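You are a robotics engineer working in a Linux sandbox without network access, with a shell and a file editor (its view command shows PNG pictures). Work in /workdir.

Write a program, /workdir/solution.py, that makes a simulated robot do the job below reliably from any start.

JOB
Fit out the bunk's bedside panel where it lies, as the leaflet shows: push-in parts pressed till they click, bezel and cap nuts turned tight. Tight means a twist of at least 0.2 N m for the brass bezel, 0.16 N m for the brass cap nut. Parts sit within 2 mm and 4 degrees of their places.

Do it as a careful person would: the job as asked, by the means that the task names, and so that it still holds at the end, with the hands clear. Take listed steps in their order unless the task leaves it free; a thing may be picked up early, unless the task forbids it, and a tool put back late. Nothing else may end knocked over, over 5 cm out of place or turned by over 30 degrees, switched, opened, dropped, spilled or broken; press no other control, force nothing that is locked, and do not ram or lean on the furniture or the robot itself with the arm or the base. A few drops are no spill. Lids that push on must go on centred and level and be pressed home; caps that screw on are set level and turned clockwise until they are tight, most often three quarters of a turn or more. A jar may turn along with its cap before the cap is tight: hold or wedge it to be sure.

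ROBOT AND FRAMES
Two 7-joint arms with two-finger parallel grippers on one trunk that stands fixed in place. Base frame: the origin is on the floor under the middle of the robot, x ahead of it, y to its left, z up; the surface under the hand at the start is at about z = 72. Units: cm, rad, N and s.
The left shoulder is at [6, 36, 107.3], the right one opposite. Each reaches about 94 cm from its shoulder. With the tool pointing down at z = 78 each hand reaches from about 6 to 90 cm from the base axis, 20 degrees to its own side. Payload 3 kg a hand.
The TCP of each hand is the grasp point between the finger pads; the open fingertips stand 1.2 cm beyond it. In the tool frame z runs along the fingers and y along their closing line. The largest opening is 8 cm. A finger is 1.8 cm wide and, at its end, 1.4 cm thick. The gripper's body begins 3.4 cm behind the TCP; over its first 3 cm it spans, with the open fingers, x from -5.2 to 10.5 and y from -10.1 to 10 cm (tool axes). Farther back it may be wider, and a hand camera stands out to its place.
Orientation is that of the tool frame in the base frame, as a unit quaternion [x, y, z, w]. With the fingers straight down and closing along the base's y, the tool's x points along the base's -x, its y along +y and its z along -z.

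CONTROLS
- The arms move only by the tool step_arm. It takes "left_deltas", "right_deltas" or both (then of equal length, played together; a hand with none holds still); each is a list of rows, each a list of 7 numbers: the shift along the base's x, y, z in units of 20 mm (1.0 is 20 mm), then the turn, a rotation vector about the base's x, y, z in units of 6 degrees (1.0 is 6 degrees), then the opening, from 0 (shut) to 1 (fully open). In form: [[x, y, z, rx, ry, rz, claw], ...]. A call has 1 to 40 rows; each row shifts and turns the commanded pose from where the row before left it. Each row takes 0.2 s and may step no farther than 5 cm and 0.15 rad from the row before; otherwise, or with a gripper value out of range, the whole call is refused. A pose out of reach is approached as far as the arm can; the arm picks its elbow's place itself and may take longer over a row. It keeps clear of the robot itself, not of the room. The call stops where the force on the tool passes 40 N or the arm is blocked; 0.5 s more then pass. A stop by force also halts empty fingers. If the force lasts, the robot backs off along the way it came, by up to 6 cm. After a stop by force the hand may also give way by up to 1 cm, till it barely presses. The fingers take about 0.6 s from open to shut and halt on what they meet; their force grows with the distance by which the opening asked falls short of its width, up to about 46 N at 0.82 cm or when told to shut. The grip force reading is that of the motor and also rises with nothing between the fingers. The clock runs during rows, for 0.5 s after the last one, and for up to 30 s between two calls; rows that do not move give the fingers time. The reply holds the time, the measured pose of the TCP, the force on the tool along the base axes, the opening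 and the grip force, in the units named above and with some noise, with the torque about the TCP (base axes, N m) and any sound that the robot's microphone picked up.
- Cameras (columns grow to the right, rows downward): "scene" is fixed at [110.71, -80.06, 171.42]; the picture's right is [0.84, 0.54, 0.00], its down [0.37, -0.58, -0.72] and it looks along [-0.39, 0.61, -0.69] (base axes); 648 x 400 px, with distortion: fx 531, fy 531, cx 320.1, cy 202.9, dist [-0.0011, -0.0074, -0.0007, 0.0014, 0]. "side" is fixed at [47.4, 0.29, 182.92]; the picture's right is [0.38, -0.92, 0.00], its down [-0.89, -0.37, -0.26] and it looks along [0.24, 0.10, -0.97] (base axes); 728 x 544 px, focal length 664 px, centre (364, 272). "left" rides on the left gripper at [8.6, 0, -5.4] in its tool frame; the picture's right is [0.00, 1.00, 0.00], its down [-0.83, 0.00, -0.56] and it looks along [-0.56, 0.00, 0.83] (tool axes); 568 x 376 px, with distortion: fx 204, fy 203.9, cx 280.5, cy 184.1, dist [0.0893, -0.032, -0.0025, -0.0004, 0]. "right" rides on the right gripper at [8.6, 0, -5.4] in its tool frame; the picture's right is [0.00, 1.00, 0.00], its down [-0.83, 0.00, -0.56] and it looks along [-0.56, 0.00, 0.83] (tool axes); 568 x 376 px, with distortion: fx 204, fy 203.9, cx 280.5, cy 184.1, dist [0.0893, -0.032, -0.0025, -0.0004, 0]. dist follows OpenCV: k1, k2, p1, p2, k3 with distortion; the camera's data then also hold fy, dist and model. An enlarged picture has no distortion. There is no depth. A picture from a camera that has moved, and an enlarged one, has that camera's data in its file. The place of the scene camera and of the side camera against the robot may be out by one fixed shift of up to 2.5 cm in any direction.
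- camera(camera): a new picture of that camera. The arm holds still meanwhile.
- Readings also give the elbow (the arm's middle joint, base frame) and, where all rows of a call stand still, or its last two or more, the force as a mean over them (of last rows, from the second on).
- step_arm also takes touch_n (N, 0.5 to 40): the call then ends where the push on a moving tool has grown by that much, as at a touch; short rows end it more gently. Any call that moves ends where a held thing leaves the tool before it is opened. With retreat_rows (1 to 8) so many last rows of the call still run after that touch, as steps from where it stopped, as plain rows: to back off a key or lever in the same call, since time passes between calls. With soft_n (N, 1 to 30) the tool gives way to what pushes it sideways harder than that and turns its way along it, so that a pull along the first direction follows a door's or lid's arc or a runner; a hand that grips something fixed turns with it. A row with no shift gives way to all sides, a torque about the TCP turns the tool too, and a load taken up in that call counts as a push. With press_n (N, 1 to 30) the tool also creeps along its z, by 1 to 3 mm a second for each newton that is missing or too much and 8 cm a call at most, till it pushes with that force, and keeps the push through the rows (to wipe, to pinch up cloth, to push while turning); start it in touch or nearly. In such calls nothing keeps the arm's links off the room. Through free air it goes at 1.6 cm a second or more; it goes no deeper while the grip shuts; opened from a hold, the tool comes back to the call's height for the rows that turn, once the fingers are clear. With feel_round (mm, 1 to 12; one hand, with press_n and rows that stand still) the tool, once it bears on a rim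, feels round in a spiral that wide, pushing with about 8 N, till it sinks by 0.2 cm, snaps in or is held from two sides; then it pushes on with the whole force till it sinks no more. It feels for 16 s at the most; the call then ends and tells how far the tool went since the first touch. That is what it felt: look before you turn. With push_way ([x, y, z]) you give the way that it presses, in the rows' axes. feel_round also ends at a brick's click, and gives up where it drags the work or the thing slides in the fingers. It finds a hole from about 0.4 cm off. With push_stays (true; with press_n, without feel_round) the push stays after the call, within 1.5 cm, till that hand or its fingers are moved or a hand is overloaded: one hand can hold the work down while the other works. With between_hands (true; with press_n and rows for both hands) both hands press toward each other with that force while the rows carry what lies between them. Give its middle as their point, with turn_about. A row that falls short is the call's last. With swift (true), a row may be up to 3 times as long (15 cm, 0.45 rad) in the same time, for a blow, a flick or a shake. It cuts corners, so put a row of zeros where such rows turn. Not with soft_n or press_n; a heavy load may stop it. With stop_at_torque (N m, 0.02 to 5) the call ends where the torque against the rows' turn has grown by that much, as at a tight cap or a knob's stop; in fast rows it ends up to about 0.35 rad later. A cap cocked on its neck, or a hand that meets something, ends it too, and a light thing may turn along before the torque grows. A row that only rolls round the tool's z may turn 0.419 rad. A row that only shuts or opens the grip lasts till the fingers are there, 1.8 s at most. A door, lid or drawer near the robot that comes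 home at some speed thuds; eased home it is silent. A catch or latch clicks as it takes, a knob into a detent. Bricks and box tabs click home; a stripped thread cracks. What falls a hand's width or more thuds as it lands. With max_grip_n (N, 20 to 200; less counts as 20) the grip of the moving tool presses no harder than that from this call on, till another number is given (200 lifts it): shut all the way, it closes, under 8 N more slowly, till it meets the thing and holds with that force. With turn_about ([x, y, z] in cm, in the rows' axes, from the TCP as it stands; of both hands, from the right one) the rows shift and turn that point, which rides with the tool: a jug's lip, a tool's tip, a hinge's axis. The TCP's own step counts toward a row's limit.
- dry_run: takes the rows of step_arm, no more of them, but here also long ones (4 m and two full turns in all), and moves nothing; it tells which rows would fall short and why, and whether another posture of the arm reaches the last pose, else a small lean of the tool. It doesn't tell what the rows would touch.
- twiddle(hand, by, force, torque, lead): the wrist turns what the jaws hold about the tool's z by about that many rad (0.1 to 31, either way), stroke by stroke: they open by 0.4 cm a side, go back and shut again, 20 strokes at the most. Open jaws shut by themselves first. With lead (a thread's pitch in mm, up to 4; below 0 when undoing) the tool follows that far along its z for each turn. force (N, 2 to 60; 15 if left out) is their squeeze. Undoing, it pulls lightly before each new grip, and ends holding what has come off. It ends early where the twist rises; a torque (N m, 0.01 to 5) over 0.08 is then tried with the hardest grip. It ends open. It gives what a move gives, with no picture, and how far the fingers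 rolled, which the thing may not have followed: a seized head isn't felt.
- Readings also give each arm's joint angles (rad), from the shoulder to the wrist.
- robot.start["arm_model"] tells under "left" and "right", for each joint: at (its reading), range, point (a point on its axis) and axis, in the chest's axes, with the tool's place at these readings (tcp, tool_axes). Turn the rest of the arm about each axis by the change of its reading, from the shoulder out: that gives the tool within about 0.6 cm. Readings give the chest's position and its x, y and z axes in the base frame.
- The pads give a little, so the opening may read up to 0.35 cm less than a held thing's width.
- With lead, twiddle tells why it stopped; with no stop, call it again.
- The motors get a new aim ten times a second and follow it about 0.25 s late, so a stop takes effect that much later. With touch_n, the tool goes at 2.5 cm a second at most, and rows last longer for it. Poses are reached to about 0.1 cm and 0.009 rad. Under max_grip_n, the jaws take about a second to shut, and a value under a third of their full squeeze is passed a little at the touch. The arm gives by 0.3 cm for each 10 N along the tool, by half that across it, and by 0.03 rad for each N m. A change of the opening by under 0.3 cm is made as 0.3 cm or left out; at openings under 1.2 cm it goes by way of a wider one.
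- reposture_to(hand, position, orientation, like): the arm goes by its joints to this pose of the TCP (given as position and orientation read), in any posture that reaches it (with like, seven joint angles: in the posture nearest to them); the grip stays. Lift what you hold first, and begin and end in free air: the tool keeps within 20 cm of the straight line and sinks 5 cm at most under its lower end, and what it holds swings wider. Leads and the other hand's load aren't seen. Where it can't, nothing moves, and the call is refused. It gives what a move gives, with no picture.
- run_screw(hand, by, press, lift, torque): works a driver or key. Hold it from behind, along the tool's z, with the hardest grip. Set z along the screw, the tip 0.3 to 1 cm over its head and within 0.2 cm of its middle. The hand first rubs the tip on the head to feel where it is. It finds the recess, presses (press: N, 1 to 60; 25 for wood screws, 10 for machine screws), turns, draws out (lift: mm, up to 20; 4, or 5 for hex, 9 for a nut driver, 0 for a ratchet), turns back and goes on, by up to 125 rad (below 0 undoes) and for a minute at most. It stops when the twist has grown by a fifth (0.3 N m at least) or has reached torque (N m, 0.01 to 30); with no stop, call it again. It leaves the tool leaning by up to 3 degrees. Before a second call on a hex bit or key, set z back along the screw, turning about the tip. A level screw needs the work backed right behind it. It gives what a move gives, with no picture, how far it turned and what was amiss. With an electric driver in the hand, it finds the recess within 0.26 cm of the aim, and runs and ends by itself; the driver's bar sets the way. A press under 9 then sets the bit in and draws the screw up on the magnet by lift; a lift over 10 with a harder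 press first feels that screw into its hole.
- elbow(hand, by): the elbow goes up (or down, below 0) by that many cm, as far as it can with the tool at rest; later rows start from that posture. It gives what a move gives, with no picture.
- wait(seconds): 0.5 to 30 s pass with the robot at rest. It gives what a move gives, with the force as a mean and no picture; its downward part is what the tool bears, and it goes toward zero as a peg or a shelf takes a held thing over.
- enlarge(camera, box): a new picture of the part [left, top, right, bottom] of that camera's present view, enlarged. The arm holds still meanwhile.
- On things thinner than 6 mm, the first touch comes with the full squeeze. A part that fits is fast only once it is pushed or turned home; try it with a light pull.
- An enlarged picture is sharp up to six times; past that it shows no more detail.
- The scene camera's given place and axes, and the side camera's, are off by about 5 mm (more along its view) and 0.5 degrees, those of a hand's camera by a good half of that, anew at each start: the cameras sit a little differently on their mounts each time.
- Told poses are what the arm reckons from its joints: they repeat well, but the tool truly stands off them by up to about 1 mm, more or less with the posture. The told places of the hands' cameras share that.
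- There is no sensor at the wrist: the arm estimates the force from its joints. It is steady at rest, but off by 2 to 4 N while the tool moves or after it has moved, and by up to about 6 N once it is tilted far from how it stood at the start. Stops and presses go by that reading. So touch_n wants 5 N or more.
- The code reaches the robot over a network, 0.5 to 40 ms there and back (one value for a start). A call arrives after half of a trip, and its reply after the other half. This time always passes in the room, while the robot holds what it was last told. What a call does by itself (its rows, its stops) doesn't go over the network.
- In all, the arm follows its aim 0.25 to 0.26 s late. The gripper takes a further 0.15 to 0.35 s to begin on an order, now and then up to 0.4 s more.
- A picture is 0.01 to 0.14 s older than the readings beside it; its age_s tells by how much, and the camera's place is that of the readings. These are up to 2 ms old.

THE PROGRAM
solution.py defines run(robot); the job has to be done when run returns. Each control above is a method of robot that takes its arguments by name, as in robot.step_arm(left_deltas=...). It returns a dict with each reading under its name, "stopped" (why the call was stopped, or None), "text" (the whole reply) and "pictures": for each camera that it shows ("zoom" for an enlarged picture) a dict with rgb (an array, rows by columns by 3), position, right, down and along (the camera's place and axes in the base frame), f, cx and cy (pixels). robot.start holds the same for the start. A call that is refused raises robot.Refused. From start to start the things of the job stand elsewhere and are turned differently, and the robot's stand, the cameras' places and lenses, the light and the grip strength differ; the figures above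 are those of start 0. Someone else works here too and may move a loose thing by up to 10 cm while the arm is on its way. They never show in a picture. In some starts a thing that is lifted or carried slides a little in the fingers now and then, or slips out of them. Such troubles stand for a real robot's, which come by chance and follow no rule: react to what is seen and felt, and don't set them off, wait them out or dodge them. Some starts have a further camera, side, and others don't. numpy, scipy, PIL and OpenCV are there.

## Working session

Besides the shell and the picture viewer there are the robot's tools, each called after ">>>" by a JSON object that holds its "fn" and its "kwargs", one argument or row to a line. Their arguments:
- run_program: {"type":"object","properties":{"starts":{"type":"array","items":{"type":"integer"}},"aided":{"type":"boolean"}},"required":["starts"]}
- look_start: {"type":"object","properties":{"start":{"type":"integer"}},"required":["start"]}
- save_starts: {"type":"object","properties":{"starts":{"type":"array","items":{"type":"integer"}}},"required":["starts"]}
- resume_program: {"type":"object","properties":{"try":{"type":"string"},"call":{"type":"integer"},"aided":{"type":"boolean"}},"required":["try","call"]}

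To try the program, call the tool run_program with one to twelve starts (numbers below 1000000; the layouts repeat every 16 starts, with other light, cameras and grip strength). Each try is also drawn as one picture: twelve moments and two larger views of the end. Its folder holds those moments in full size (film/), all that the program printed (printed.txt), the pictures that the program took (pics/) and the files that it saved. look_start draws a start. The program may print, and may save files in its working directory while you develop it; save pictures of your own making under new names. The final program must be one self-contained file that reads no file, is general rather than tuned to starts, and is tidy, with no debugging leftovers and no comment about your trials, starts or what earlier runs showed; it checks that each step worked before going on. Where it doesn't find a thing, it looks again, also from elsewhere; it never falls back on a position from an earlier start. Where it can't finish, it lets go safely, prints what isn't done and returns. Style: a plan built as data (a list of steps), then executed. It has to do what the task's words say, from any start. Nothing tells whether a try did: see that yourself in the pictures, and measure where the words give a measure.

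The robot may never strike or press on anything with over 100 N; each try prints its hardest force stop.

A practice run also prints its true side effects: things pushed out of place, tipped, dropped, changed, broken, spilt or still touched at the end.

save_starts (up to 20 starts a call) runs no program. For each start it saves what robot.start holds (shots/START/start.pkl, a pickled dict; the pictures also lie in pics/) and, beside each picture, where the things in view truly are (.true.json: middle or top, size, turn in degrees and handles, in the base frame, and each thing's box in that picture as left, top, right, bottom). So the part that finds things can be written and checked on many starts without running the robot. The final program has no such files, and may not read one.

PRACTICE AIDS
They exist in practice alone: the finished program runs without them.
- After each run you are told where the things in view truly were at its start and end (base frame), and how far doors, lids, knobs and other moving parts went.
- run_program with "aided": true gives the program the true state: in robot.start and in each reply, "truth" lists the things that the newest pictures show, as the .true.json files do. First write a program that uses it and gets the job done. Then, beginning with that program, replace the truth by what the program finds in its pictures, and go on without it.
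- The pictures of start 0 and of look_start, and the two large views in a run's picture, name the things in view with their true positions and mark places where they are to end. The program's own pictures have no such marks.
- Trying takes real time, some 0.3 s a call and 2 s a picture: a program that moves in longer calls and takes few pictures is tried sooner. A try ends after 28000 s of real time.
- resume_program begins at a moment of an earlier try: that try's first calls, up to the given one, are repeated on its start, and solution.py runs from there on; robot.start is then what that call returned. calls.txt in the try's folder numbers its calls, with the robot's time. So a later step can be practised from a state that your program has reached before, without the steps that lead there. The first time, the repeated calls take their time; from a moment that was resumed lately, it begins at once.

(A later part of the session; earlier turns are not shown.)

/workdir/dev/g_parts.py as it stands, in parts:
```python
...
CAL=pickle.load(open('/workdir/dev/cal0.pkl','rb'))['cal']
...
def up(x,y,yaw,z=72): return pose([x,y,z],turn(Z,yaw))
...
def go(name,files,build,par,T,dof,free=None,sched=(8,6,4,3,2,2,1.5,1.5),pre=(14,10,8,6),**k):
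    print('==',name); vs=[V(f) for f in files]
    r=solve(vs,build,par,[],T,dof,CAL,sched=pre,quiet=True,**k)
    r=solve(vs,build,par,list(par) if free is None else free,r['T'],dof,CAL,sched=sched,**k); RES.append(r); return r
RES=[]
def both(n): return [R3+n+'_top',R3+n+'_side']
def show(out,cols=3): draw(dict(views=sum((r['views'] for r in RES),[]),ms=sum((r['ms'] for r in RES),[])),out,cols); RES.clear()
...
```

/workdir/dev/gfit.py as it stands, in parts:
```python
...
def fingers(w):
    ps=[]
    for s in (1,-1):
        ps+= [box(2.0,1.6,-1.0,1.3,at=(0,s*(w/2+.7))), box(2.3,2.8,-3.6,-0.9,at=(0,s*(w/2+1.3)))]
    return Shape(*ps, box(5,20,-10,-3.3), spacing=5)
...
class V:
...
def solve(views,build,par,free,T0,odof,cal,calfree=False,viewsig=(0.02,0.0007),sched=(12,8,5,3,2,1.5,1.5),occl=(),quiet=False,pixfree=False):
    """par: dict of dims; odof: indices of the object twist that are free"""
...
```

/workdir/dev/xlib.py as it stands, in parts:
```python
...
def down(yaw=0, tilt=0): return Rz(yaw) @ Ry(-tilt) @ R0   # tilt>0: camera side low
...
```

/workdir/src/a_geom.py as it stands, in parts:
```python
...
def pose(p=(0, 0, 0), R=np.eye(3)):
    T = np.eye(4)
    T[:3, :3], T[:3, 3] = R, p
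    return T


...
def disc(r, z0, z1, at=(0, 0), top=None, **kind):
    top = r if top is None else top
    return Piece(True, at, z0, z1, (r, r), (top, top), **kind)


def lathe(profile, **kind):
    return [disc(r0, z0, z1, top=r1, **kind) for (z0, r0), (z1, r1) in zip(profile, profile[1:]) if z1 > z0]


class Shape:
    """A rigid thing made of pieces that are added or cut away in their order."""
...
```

View /tmp/a.png

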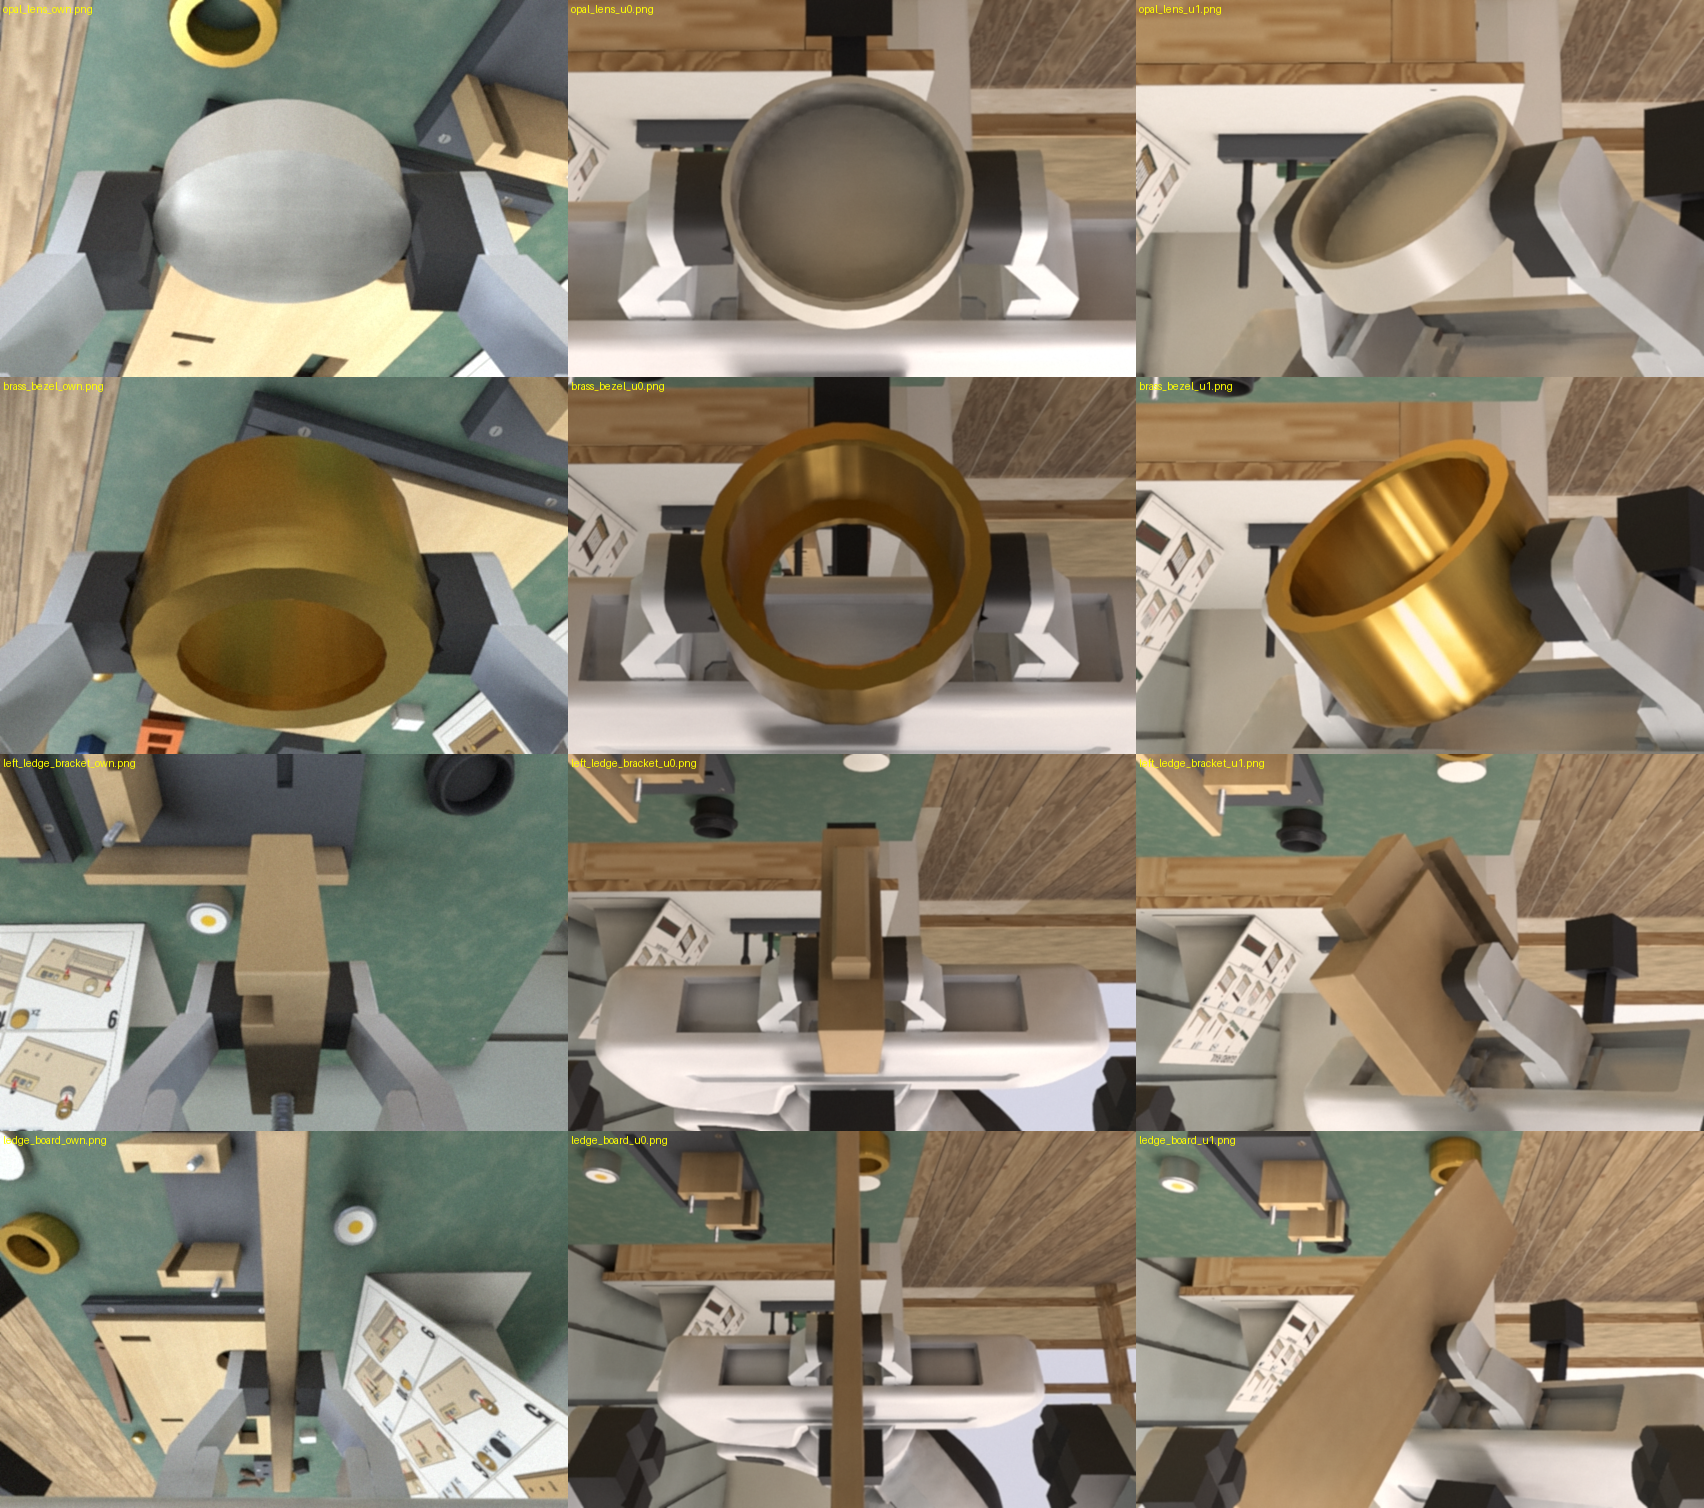

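View /tmp/b.png

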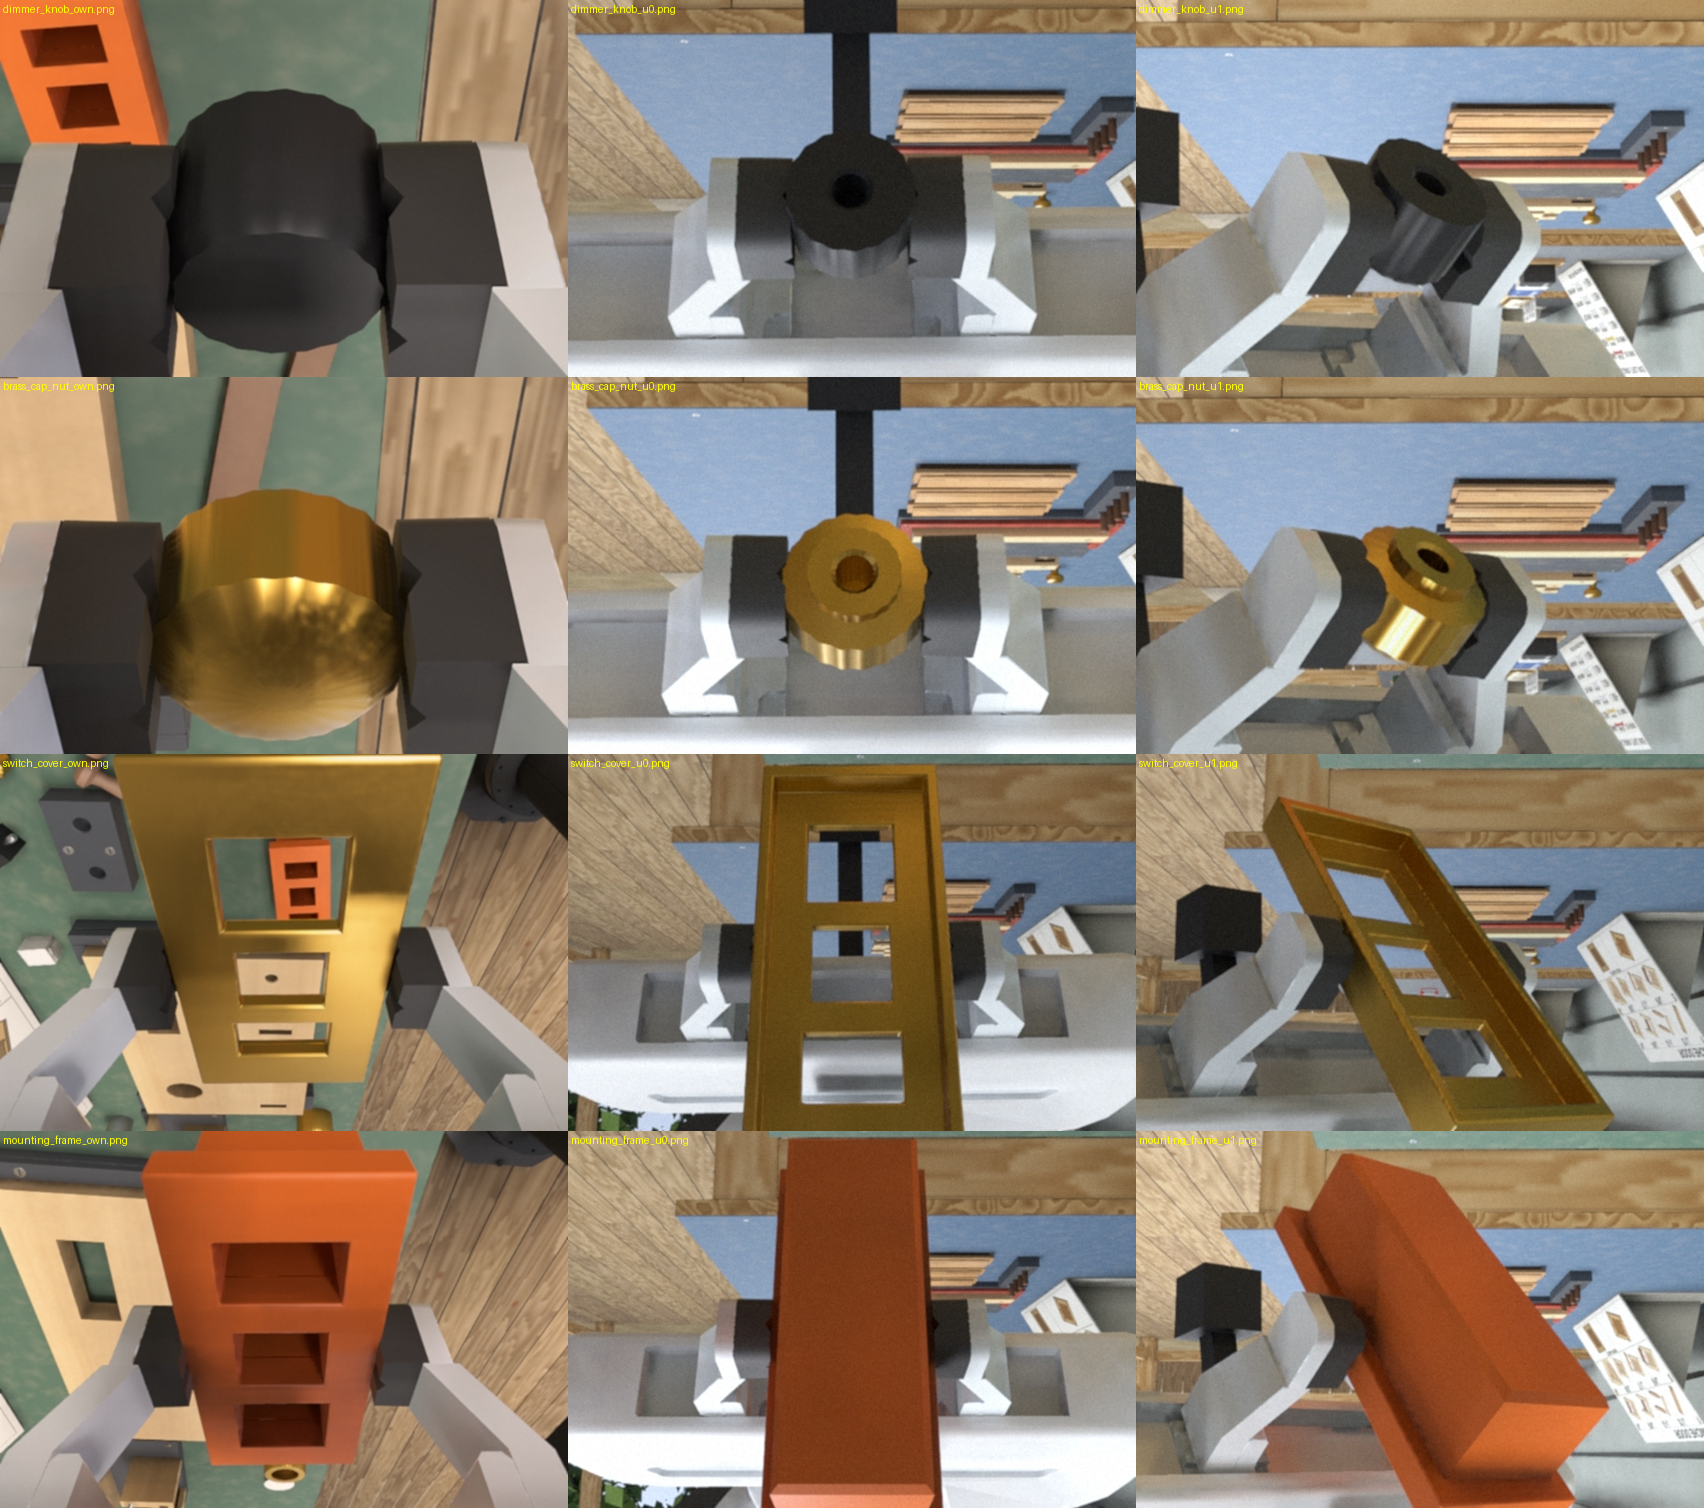

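```bash
cd /workdir/dev; cat > g_parts2.py <<'EOF'
from g_parts import *
R5='/workdir/runs/005_start0/'
def held(name,nm,h,build,par,Tobj,P,yaw,free=None,names=('own','u0','u1')):
    from xlib import down
    print('==',name); G=inv(pose(P,down(yaw)))@Tobj; vs=[V(R5+nm+'_'+k) for k in names]
    for v in vs: v.T=inv(pose(*v.d[h+'_pose']))@v.T
    occl=[(fingers(vs[0].d[h+'_w']+.05),np.eye(4))]
    r=solve(vs,build,par,[],G,range(6) if yaw is not None and 'round' not in name else range(5),CAL,sched=(14,10,8,6,4),quiet=True,occl=occl,viewsig=(.06,.002))
    r=solve(vs,build,r['par'],list(par) if free is None else free,r['T'],range(6) if 'round' not in name else range(5),CAL,sched=(6,5,4,3,2,2,1.5,1.5),occl=occl,viewsig=(.06,.002)); RES.append(r); print('nominal',G[:3,3])
def lens(r,h,ri,zi): return Shape(disc(r,0,h),disc(ri,0,zi,cut=True))
def bezel(r,h,ri,rt,zc,rb,zb): return Shape(disc(r,0,zc),disc(r,zc,h,top=rt),disc(rb,0,zb,cut=True),disc(ri,zb,h,cut=True))
def nut(r,zc,h,r1,z1,rc,z0,rb): return Shape(disc(rc,0,z0),disc(r,z0,zc),*lathe([(zc,r),(z1,r1),(h,0.3)],creases=False),disc(rb,0,1,cut=True),spacing=.1)
def knob(r,h,rt,zc,rb): return Shape(disc(r,0,zc),disc(r,zc,h,top=rt),disc(rb,0,1,cut=True),spacing=.1)
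def cover(sx,sy,h,t,ix,iy,x1,x2,x3,a1,a2,a3,b1,b2,b3): return Shape(box(sx,sy,0,h),box(ix,iy,0,h-t,cut=True),*[box(a,b,h-t,h,at=(x,0),cut=True) for x,a,b in((x1,a1,b1),(x2,a2,b2),(x3,a3,b3))])
def frame(sx,sy,h,t,bx,by,c,zb,x1,x2,x3,a1,a2,a3,b1,b2,b3): return Shape(box(bx,by,0,c,foot=c),box(bx,by,c,h-t),box(sx,sy,h-t,h),*[box(a,b,zb,h,at=(x,0),cut=True) for x,a,b in((x1,a1,b1),(x2,a2,b2),(x3,a3,b3))])
def bracket(t,w,h,gy,gw,gd,sy,sr,sh,ty,tw,tt,tl,sg=1): return Shape(box(tt,tw,-tl,0,at=(0,ty)),box(t,w,0,h),box(gd,gw,0,h,at=(sg*(t/2-gd/2),gy),cut=True),disc(sr,h,h+sh,at=(0,sy)))
if __name__=='__main__':
  held('lens round','opal_lens','left',lens,dict(r=2.29,h=1.25,ri=2.05,zi=.9),up(58.65,42.6,0),[58.6,42.61,73.45],-70)
  held('bezel round','brass_bezel','left',bezel,dict(r=2.9,h=2.95,ri=1.9,rt=2.71,zc=2.65,rb=2.45,zb=2.65),up(58.55,33.87,0),[58.4,33.85,74.22],-70)
  held('nut round','brass_cap_nut','right',nut,dict(r=1.25,zc=1.4,h=1.8,r1=.8,z1=1.7,rc=.8,z0=.3,rb=.32),up(55.33,-9.96,0),[55.33,-9.96,73.5],90)
  held('knob round','dimmer_knob','right',knob,dict(r=1.11,h=1.55,rt=.99,zc=1.4,rb=.32),up(56.8,-36.33,0),[56.72,-36.34,73.44],90)
  show('/tmp/a.png')
  held('cover','switch_cover','right',cover,dict(sx=11.6,sy=5.2,h=1.15,t=.35,ix=10.7,iy=4.5,x1=-3,x2=-.2,x3=2.9,a1=1.8,a2=2.2,a3=2.6,b1=2.6,b2=2.2,b3=2.6),up(65.42,-34.64,-88),[65.4,-34.64,73.42],92)
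  held('frame','mounting_frame','right',frame,dict(sx=10.6,sy=4.4,h=3.4,t=.6,bx=9.3,by=3.5,c=.15,zb=1.4,x1=-3,x2=-.2,x3=2.9,a1=1.65,a2=2.05,a3=2.45,b1=2.45,b2=2.05,b3=2.45),up(63.4,-19.8,95),[63.35,-19.87,75.37],95)
  bp=dict(t=1.8,w=6.5,h=5,gy=-1.9,gw=1.05,gd=.6,sy=2.45,sr=.3,sh=2.2,ty=-.6,tw=3.6,tt=1.0,tl=1.2)
  held('bracket','left_ledge_bracket','left',bracket,bp,up(75.9,43.5,-90,73.7),[75.96,43.52,77.57],0)
  go('lb',both('left_ledge_bracket'),bracket,bp,up(75.9,43.5,-90,73.7),[0,1,2,5])
  show('/tmp/b.png')
EOF
python3 g_parts2.py
```

```text
== lens round
r=2.281 h=1.113 ri=2.124 zi=0.830
pose [-0.168  0.002  1.439] [103.231 147.428   0.085] rms 0.513 pix [-0.  0.]
nominal [-0.026  0.044  1.45 ]
== bezel round
r=2.910 h=2.951 ri=1.903 rt=2.709 zc=2.644(0.01) rb=2.446 zb=2.677(0.01)
pose [-0.106  0.02   2.145] [103.156 147.322  -0.2  ] rms 0.719 pix [ 0. -0.]
nominal [-0.033  0.148  2.22 ]
== nut round
r=1.259 zc=1.392 h=1.800(0.30) r1=0.820(0.24) z1=1.728(0.18) rc=0.802 z0=0.387 rb=0.312
pose [-0.113 -0.     1.463] [ 126.972 -126.962   -0.035] rms 0.726 pix [ 0. -0.]
nominal [0.  0.  1.5]
== knob round
r=1.102 h=1.550 rt=0.986 zc=1.425(0.01) rb=0.292
pose [-0.005  0.024  1.433] [ 127.016 -127.016    0.102] rms 0.675 pix [ 0. -0.]
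nominal [-0.01 -0.08  1.44]
== cover
sx=11.702(0.03) sy=5.178(0.01) h=1.111 t=0.381 ix=10.779(0.03) iy=4.549(0.01) x1=-2.989(0.01) x2=-0.197 x3=2.895(0.01) a1=1.804 a2=2.216(0.01) a3=2.583(0.01) b1=2.564(0.01) b2=2.165(0.01) b3=2.553
pose [-0.036 -0.044  1.402] [-179.773    0.102    0.101] rms 0.715 pix [0. 0.]
nominal [ 0.001 -0.02   1.42 ]
== frame
sx=10.674(0.02) sy=4.375 h=3.367 t=0.749 bx=9.374(0.02) by=3.513(0.30) c=0.185 zb=1.400(0.30) x1=-3.051(0.01) x2=-0.244(0.01) x3=2.915(0.02) a1=1.650(0.01) a2=2.020(0.02) a3=2.433(0.03) b1=2.461(0.01) b2=2.065(0.01) b3=2.457(0.01)
pose [-0.064 -0.003  3.342] [   0.218 -179.865   -0.478] rms 0.501 pix [0. 0.]
nominal [-0.065 -0.056  3.37 ]
== bracket
t=1.796 w=6.462(0.02) h=4.984(0.02) gy=-1.986(0.01) gw=1.097(0.02) gd=0.695(0.01) sy=2.485(0.03) sr=0.299(0.02) sh=2.498(0.24) ty=-0.650(0.01) tw=3.560(0.02) tt=1.021(0.01) tl=1.208(0.01)
pose [-0.004 -0.052  3.74 ] [-127.06   126.683    0.328] rms 0.521 pix [0. 0.]
nominal [ 0.06 -0.02  3.87]
== lb
t=1.798 w=6.478(0.02) h=4.948(0.02) gy=-2.015 gw=1.093 gd=0.698(0.01) sy=2.418(0.02) sr=0.270(0.01) sh=2.191(0.03) ty=-0.619(0.05) tw=3.725(0.09) tt=0.555(0.03) tl=1.288(0.12)
pose [75.909 43.506 73.925] [  0.      0.    -89.988] rms 0.456 pix [0. 0.]
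```

View /tmp/b.png

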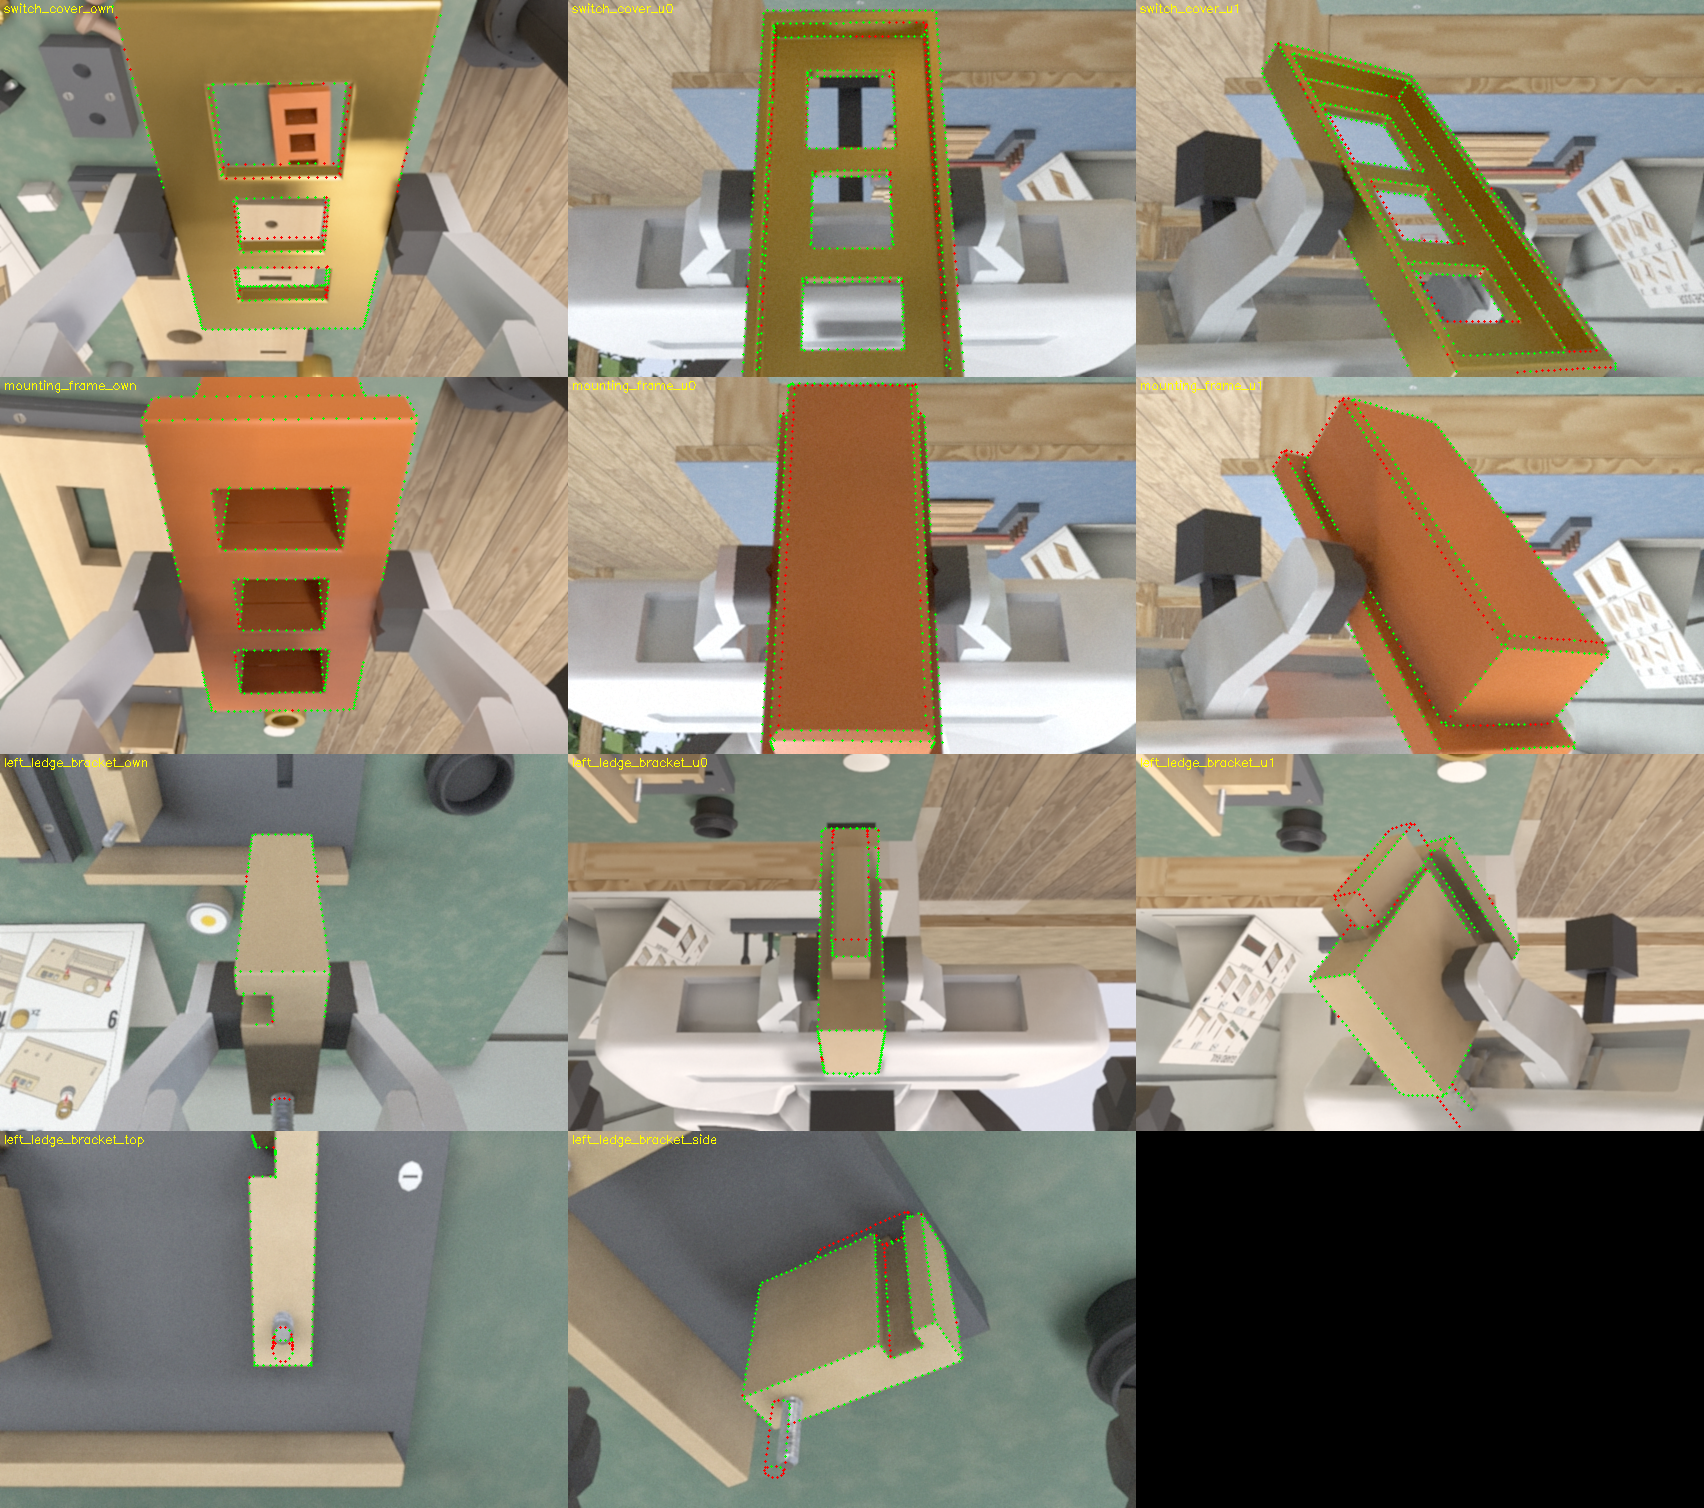

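```bash
cd /workdir; ls -R . | head -150; cat src/a_geom.py
```

```text
.:
dev
pics
runs
shots
solution.py
src
start0

./dev:
cal0.pkl
dev_starts.py
dev_starts2.py
e1.py
e2.py
e3.py
g_panel.py
g_panel2.py
g_panel3.py
g_panel4.py
g_parts.py
g_parts2.py
gfit.py
kin.py
mont.py
xlib.py

./pics:

./runs:
001_start0
003_start0
004_start0
005_start0

./runs/001_start0:
calls.txt
film
film.png
leaf0.png
leaf1.png
leaf2.png
leaf3.png
leaf4.png
leaf5.png
leaf_all.png
leftparts.png
panel.png
pics
printed.txt
rightparts.png
solution.py

./runs/001_start0/film:
00_0s.png
01_0s.png
02_0s.png
03_0s.png
04_0s.png
05_0s.png
06_2s.png
07_2s.png
08_2s.png
09_2s.png
10_2s.png
11_2s.png

./runs/001_start0/pics:
000_left.json
000_left.png
000_right.json
000_right.png
000_scene.json
000_scene.png
000_side.json
000_side.png
001_zoom.json
001_zoom.png
002_zoom.json
002_zoom.png
003_zoom.json
003_zoom.png
004_zoom.json
004_zoom.png
005_zoom.json
005_zoom.png
006_zoom.json
006_zoom.png
007_zoom.json
007_zoom.png
008_zoom.json
008_zoom.png
009_zoom.json
009_zoom.png
010_zoom.json
010_zoom.png

./runs/003_start0:
L_full.pkl
L_full.png
L_tall.pkl
L_tall.png
L_wide.pkl
L_wide.png
brass_bezel_side.pkl
brass_bezel_side.png
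brass_bezel_top.pkl
brass_bezel_top.png
brass_cap_nut_side.pkl
brass_cap_nut_side.png
brass_cap_nut_top.pkl
brass_cap_nut_top.png
calls.txt
charging_insert_side.pkl
charging_insert_side.png
charging_insert_top.pkl
charging_insert_top.png
dimmer_insert_side.pkl
dimmer_insert_side.png
dimmer_insert_top.pkl
dimmer_insert_top.png
dimmer_knob_side.pkl
dimmer_knob_side.png
dimmer_knob_top.pkl
dimmer_knob_top.png
film
film.png
lamp_module_side.pkl
lamp_module_side.png
lamp_module_top.pkl
lamp_module_top.png
left_ledge_bracket_side.pkl
left_ledge_bracket_side.png
left_ledge_bracket_top.pkl
left_ledge_bracket_top.png
light_can_side.pkl
light_can_side.png
light_can_top.pkl
light_can_top.png
mounting_frame_side.pkl
mounting_frame_side.png
mounting_frame_top.pkl
mounting_frame_top.png
opal_lens_side.pkl
opal_lens_side.png
opal_lens_top.pkl
opal_lens_top.png
pics
printed.txt
right_ledge_bracket_side.pkl
import itertools
from dataclasses import dataclass, field

import cv2
import numpy as np
from scipy.spatial.transform import Rotation

# ---------------------------------------------------------------- geometry

X, Y, Z = np.eye(3)


def unit(v):
    v = np.asarray(v, float)
    return v / np.maximum(np.linalg.norm(v, axis=-1, keepdims=True), 1e-12)


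def turn(axis, degrees):
    """The rotation matrix of a turn about an axis."""
    return cv2.Rodrigues(unit(axis) * np.radians(degrees))[0]


def rotvec(R):
    return Rotation.from_matrix(R).as_rotvec()


def pose(p=(0, 0, 0), R=np.eye(3)):
    T = np.eye(4)
    T[:3, :3], T[:3, 3] = R, p
    return T


def inv(T):
    return pose(-T[:3, :3].T @ T[:3, 3], T[:3, :3].T)


def apply(T, points):
    return np.asarray(points, float) @ T[:3, :3].T + T[:3, 3]


def shifted(T, d):
    return pose(T[:3, 3] + d, T[:3, :3])


def nudged(T, twist, about=None):
    """T moved by a shift and a rotation vector, both along the base axes."""
    about = T[:3, 3] if about is None else about
    R = cv2.Rodrigues(np.array(twist[3:], float))[0]
    return pose(about + R @ (T[:3, 3] - about) + twist[:3], R @ T[:3, :3])


def angle_between(a, b):
    return np.degrees(np.arccos(np.clip(unit(a) @ unit(b), -1, 1)))


def heading(v):
    return np.degrees(np.arctan2(v[1], v[0]))


def wrapped(degrees):
    return (degrees + 180) % 360 - 180


# ------------------------------------------------------------------ shapes

@dataclass
class Piece:
    """A box or a round piece along z, whose half sizes may taper from z0 to z1."""
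    round: bool
    centre: tuple
    z0: float
    z1: float
    low: tuple
    high: tuple
    cut: bool = False
    creases: bool = True

    def half(self, z):
        t = np.clip((z - self.z0) / (self.z1 - self.z0), 0, 1)
        return [a + (b - a) * t for a, b in zip(self.low, self.high)]

    def distance(self, P):
        x, y, z = P[..., 0] - self.centre[0], P[..., 1] - self.centre[1], P[..., 2]
        a, b = self.low if self.low == self.high else self.half(z)
        side = np.hypot(x, y) - a if self.round else np.maximum(np.abs(x) - a, np.abs(y) - b)
        return np.maximum(side, np.maximum(self.z0 - z, z - self.z1))

    def corners(self, z):
        a, b = self.half(z)
        return np.array([[a, b, z], [-a, b, z], [-a, -b, z], [a, -b, z]]) + [*self.centre, 0]

    def edges(self, spacing):
        """Points on the piece's edges with their tangents."""
        if self.round:
            for z, r in ((self.z0, self.low[0]), (self.z1, self.high[0])):
                t = 2 * np.pi * fractions(2 * np.pi * r, spacing, 12)
                c, s = np.cos(t), np.sin(t)
                yield np.c_[r * c, r * s, 0 * t + z] + [*self.centre, 0], np.c_[-s, c, 0 * t]
        else:
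            low, high = self.corners(self.z0), self.corners(self.z1)
            for i in range(4):
                for a, b in ((low[i - 1], low[i]), (high[i - 1], high[i]), (low[i], high[i])):
                    yield along(a, b, spacing)

    def limbs(self, eye, spacing):
        """Points on the two lines along which a round piece turns away from the eye."""
        r0, r1 = self.low[0], self.high[0]
        e = eye - [*self.centre, self.z0]
        c = (r0 + (r1 - r0) / (self.z1 - self.z0) * e[2]) / max(np.hypot(*e[:2]), 1e-9)
        if abs(c) < 1:
            for t in np.arctan2(e[1], e[0]) + np.arccos(c) * np.array([1, -1]):
                u = np.array([np.cos(t), np.sin(t), 0])
                yield along(r0 * u + [*self.centre, self.z0], r1 * u + [*self.centre, self.z1], spacing)


def fractions(length, spacing, least=1):
    n = max(least, int(length / spacing + 0.437))
    return (np.arange(n) + 0.5) / n


def along(a, b, spacing):
    t = fractions(np.linalg.norm(b - a), spacing)[:, None]
    return a + t * (b - a), np.tile(unit(b - a), (len(t), 1))


def box(sx, sy, z0, z1, at=(0, 0), foot=0.0, **kind):
    """A box; its foot is smaller than its top by `foot` on every side."""
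    return Piece(False, at, z0, z1, (sx / 2 - foot, sy / 2 - foot), (sx / 2, sy / 2), **kind)


def disc(r, z0, z1, at=(0, 0), top=None, **kind):
    top = r if top is None else top
    return Piece(True, at, z0, z1, (r, r), (top, top), **kind)


def lathe(profile, **kind):
    return [disc(r0, z0, z1, top=r1, **kind) for (z0, r0), (z1, r1) in zip(profile, profile[1:]) if z1 > z0]


class Shape:
    """A rigid thing made of pieces that are added or cut away in their order."""

    def __init__(self, *pieces, spacing=0.2, marks=()):
        self.pieces, self.spacing = pieces, spacing
        corners = np.vstack([p.corners(z) for p in pieces if not p.cut for z in (p.z0, p.z1)])
        self.low, self.high = corners.min(0), corners.max(0)
        self.middle = (self.low + self.high) / 2
        self.radius = np.linalg.norm(self.high - self.low) / 2
        edges = [e for p in pieces if p.creases for e in p.edges(spacing)]
        P, D = (np.vstack(part) for part in zip(*edges))
        keep = self._creased(P, D)
        drawn = [along(*ends, spacing) for ring in marks for ends in zip(ring, np.roll(ring, 1, 0))]
        self.points = np.vstack([P[keep]] + [p for p, _ in drawn])
        self.tangents = np.vstack([D[keep]] + [d for _, d in drawn])

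    def distance(self, P):
        """A signed distance to the surface, below zero inside."""
        d = np.full(P.shape[:-1], 1e3)
        for piece in self.pieces:
            d = np.maximum(d, -piece.distance(P)) if piece.cut else np.minimum(d, piece.distance(P))
        return d

    def _creased(self, P, D):
        u = unit(np.cross(D, [0.31, 0.53, 0.79]))
        t = np.linspace(0, 2 * np.pi, 36, endpoint=False)[:, None, None]
        filled = (self.distance(P + 0.02 * (np.cos(t) * u + np.sin(t) * np.cross(D, u))) < 0).mean(0)
        first = np.zeros(len(P), bool)
        first[np.unique(np.round(P, 3) + 0.0, axis=0, return_index=True)[1]] = True
        return first & (abs(filled - 0.5) > 0.06) & (abs(filled - 0.5) < 0.45)

    def outline(self, eye):
        """Points of all creases and limbs for an eye in the shape's frame, hidden or not."""
        limbs = [e for p in self.pieces if p.round and not p.cut for e in p.limbs(eye, self.spacing)]
        limbs = [(p, d) for p, d in limbs if np.abs(self.distance(p)).max() < 0.01]
        return (np.vstack([self.points] + [p for p, _ in limbs]),
                np.vstack([self.tangents] + [d for _, d in limbs]))

    def hides(self, P, eye, grown=-0.012):
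        """Which points the shape, grown by a margin, hides from the eye."""
        ray = eye - P
        ray[np.abs(ray) < 1e-9] = 1e-9
        pad = max(grown, 0)
        a, b = (self.low - pad - P) / ray, (self.high + pad - P) / ray
        t0, t1 = np.maximum(np.minimum(a, b).max(1), 0), np.minimum(np.maximum(a, b).min(1), 1)
        crossed = t1 > t0
        t = t0[crossed] + np.linspace(0.03, 1, 48)[:, None] ** 1.5 * (t1 - t0)[crossed]
        hidden = np.zeros(len(P), bool)
        hidden[crossed] = (self.distance(P[crossed] + t[..., None] * ray[crossed]) < grown).any(0)
        return hidden
```

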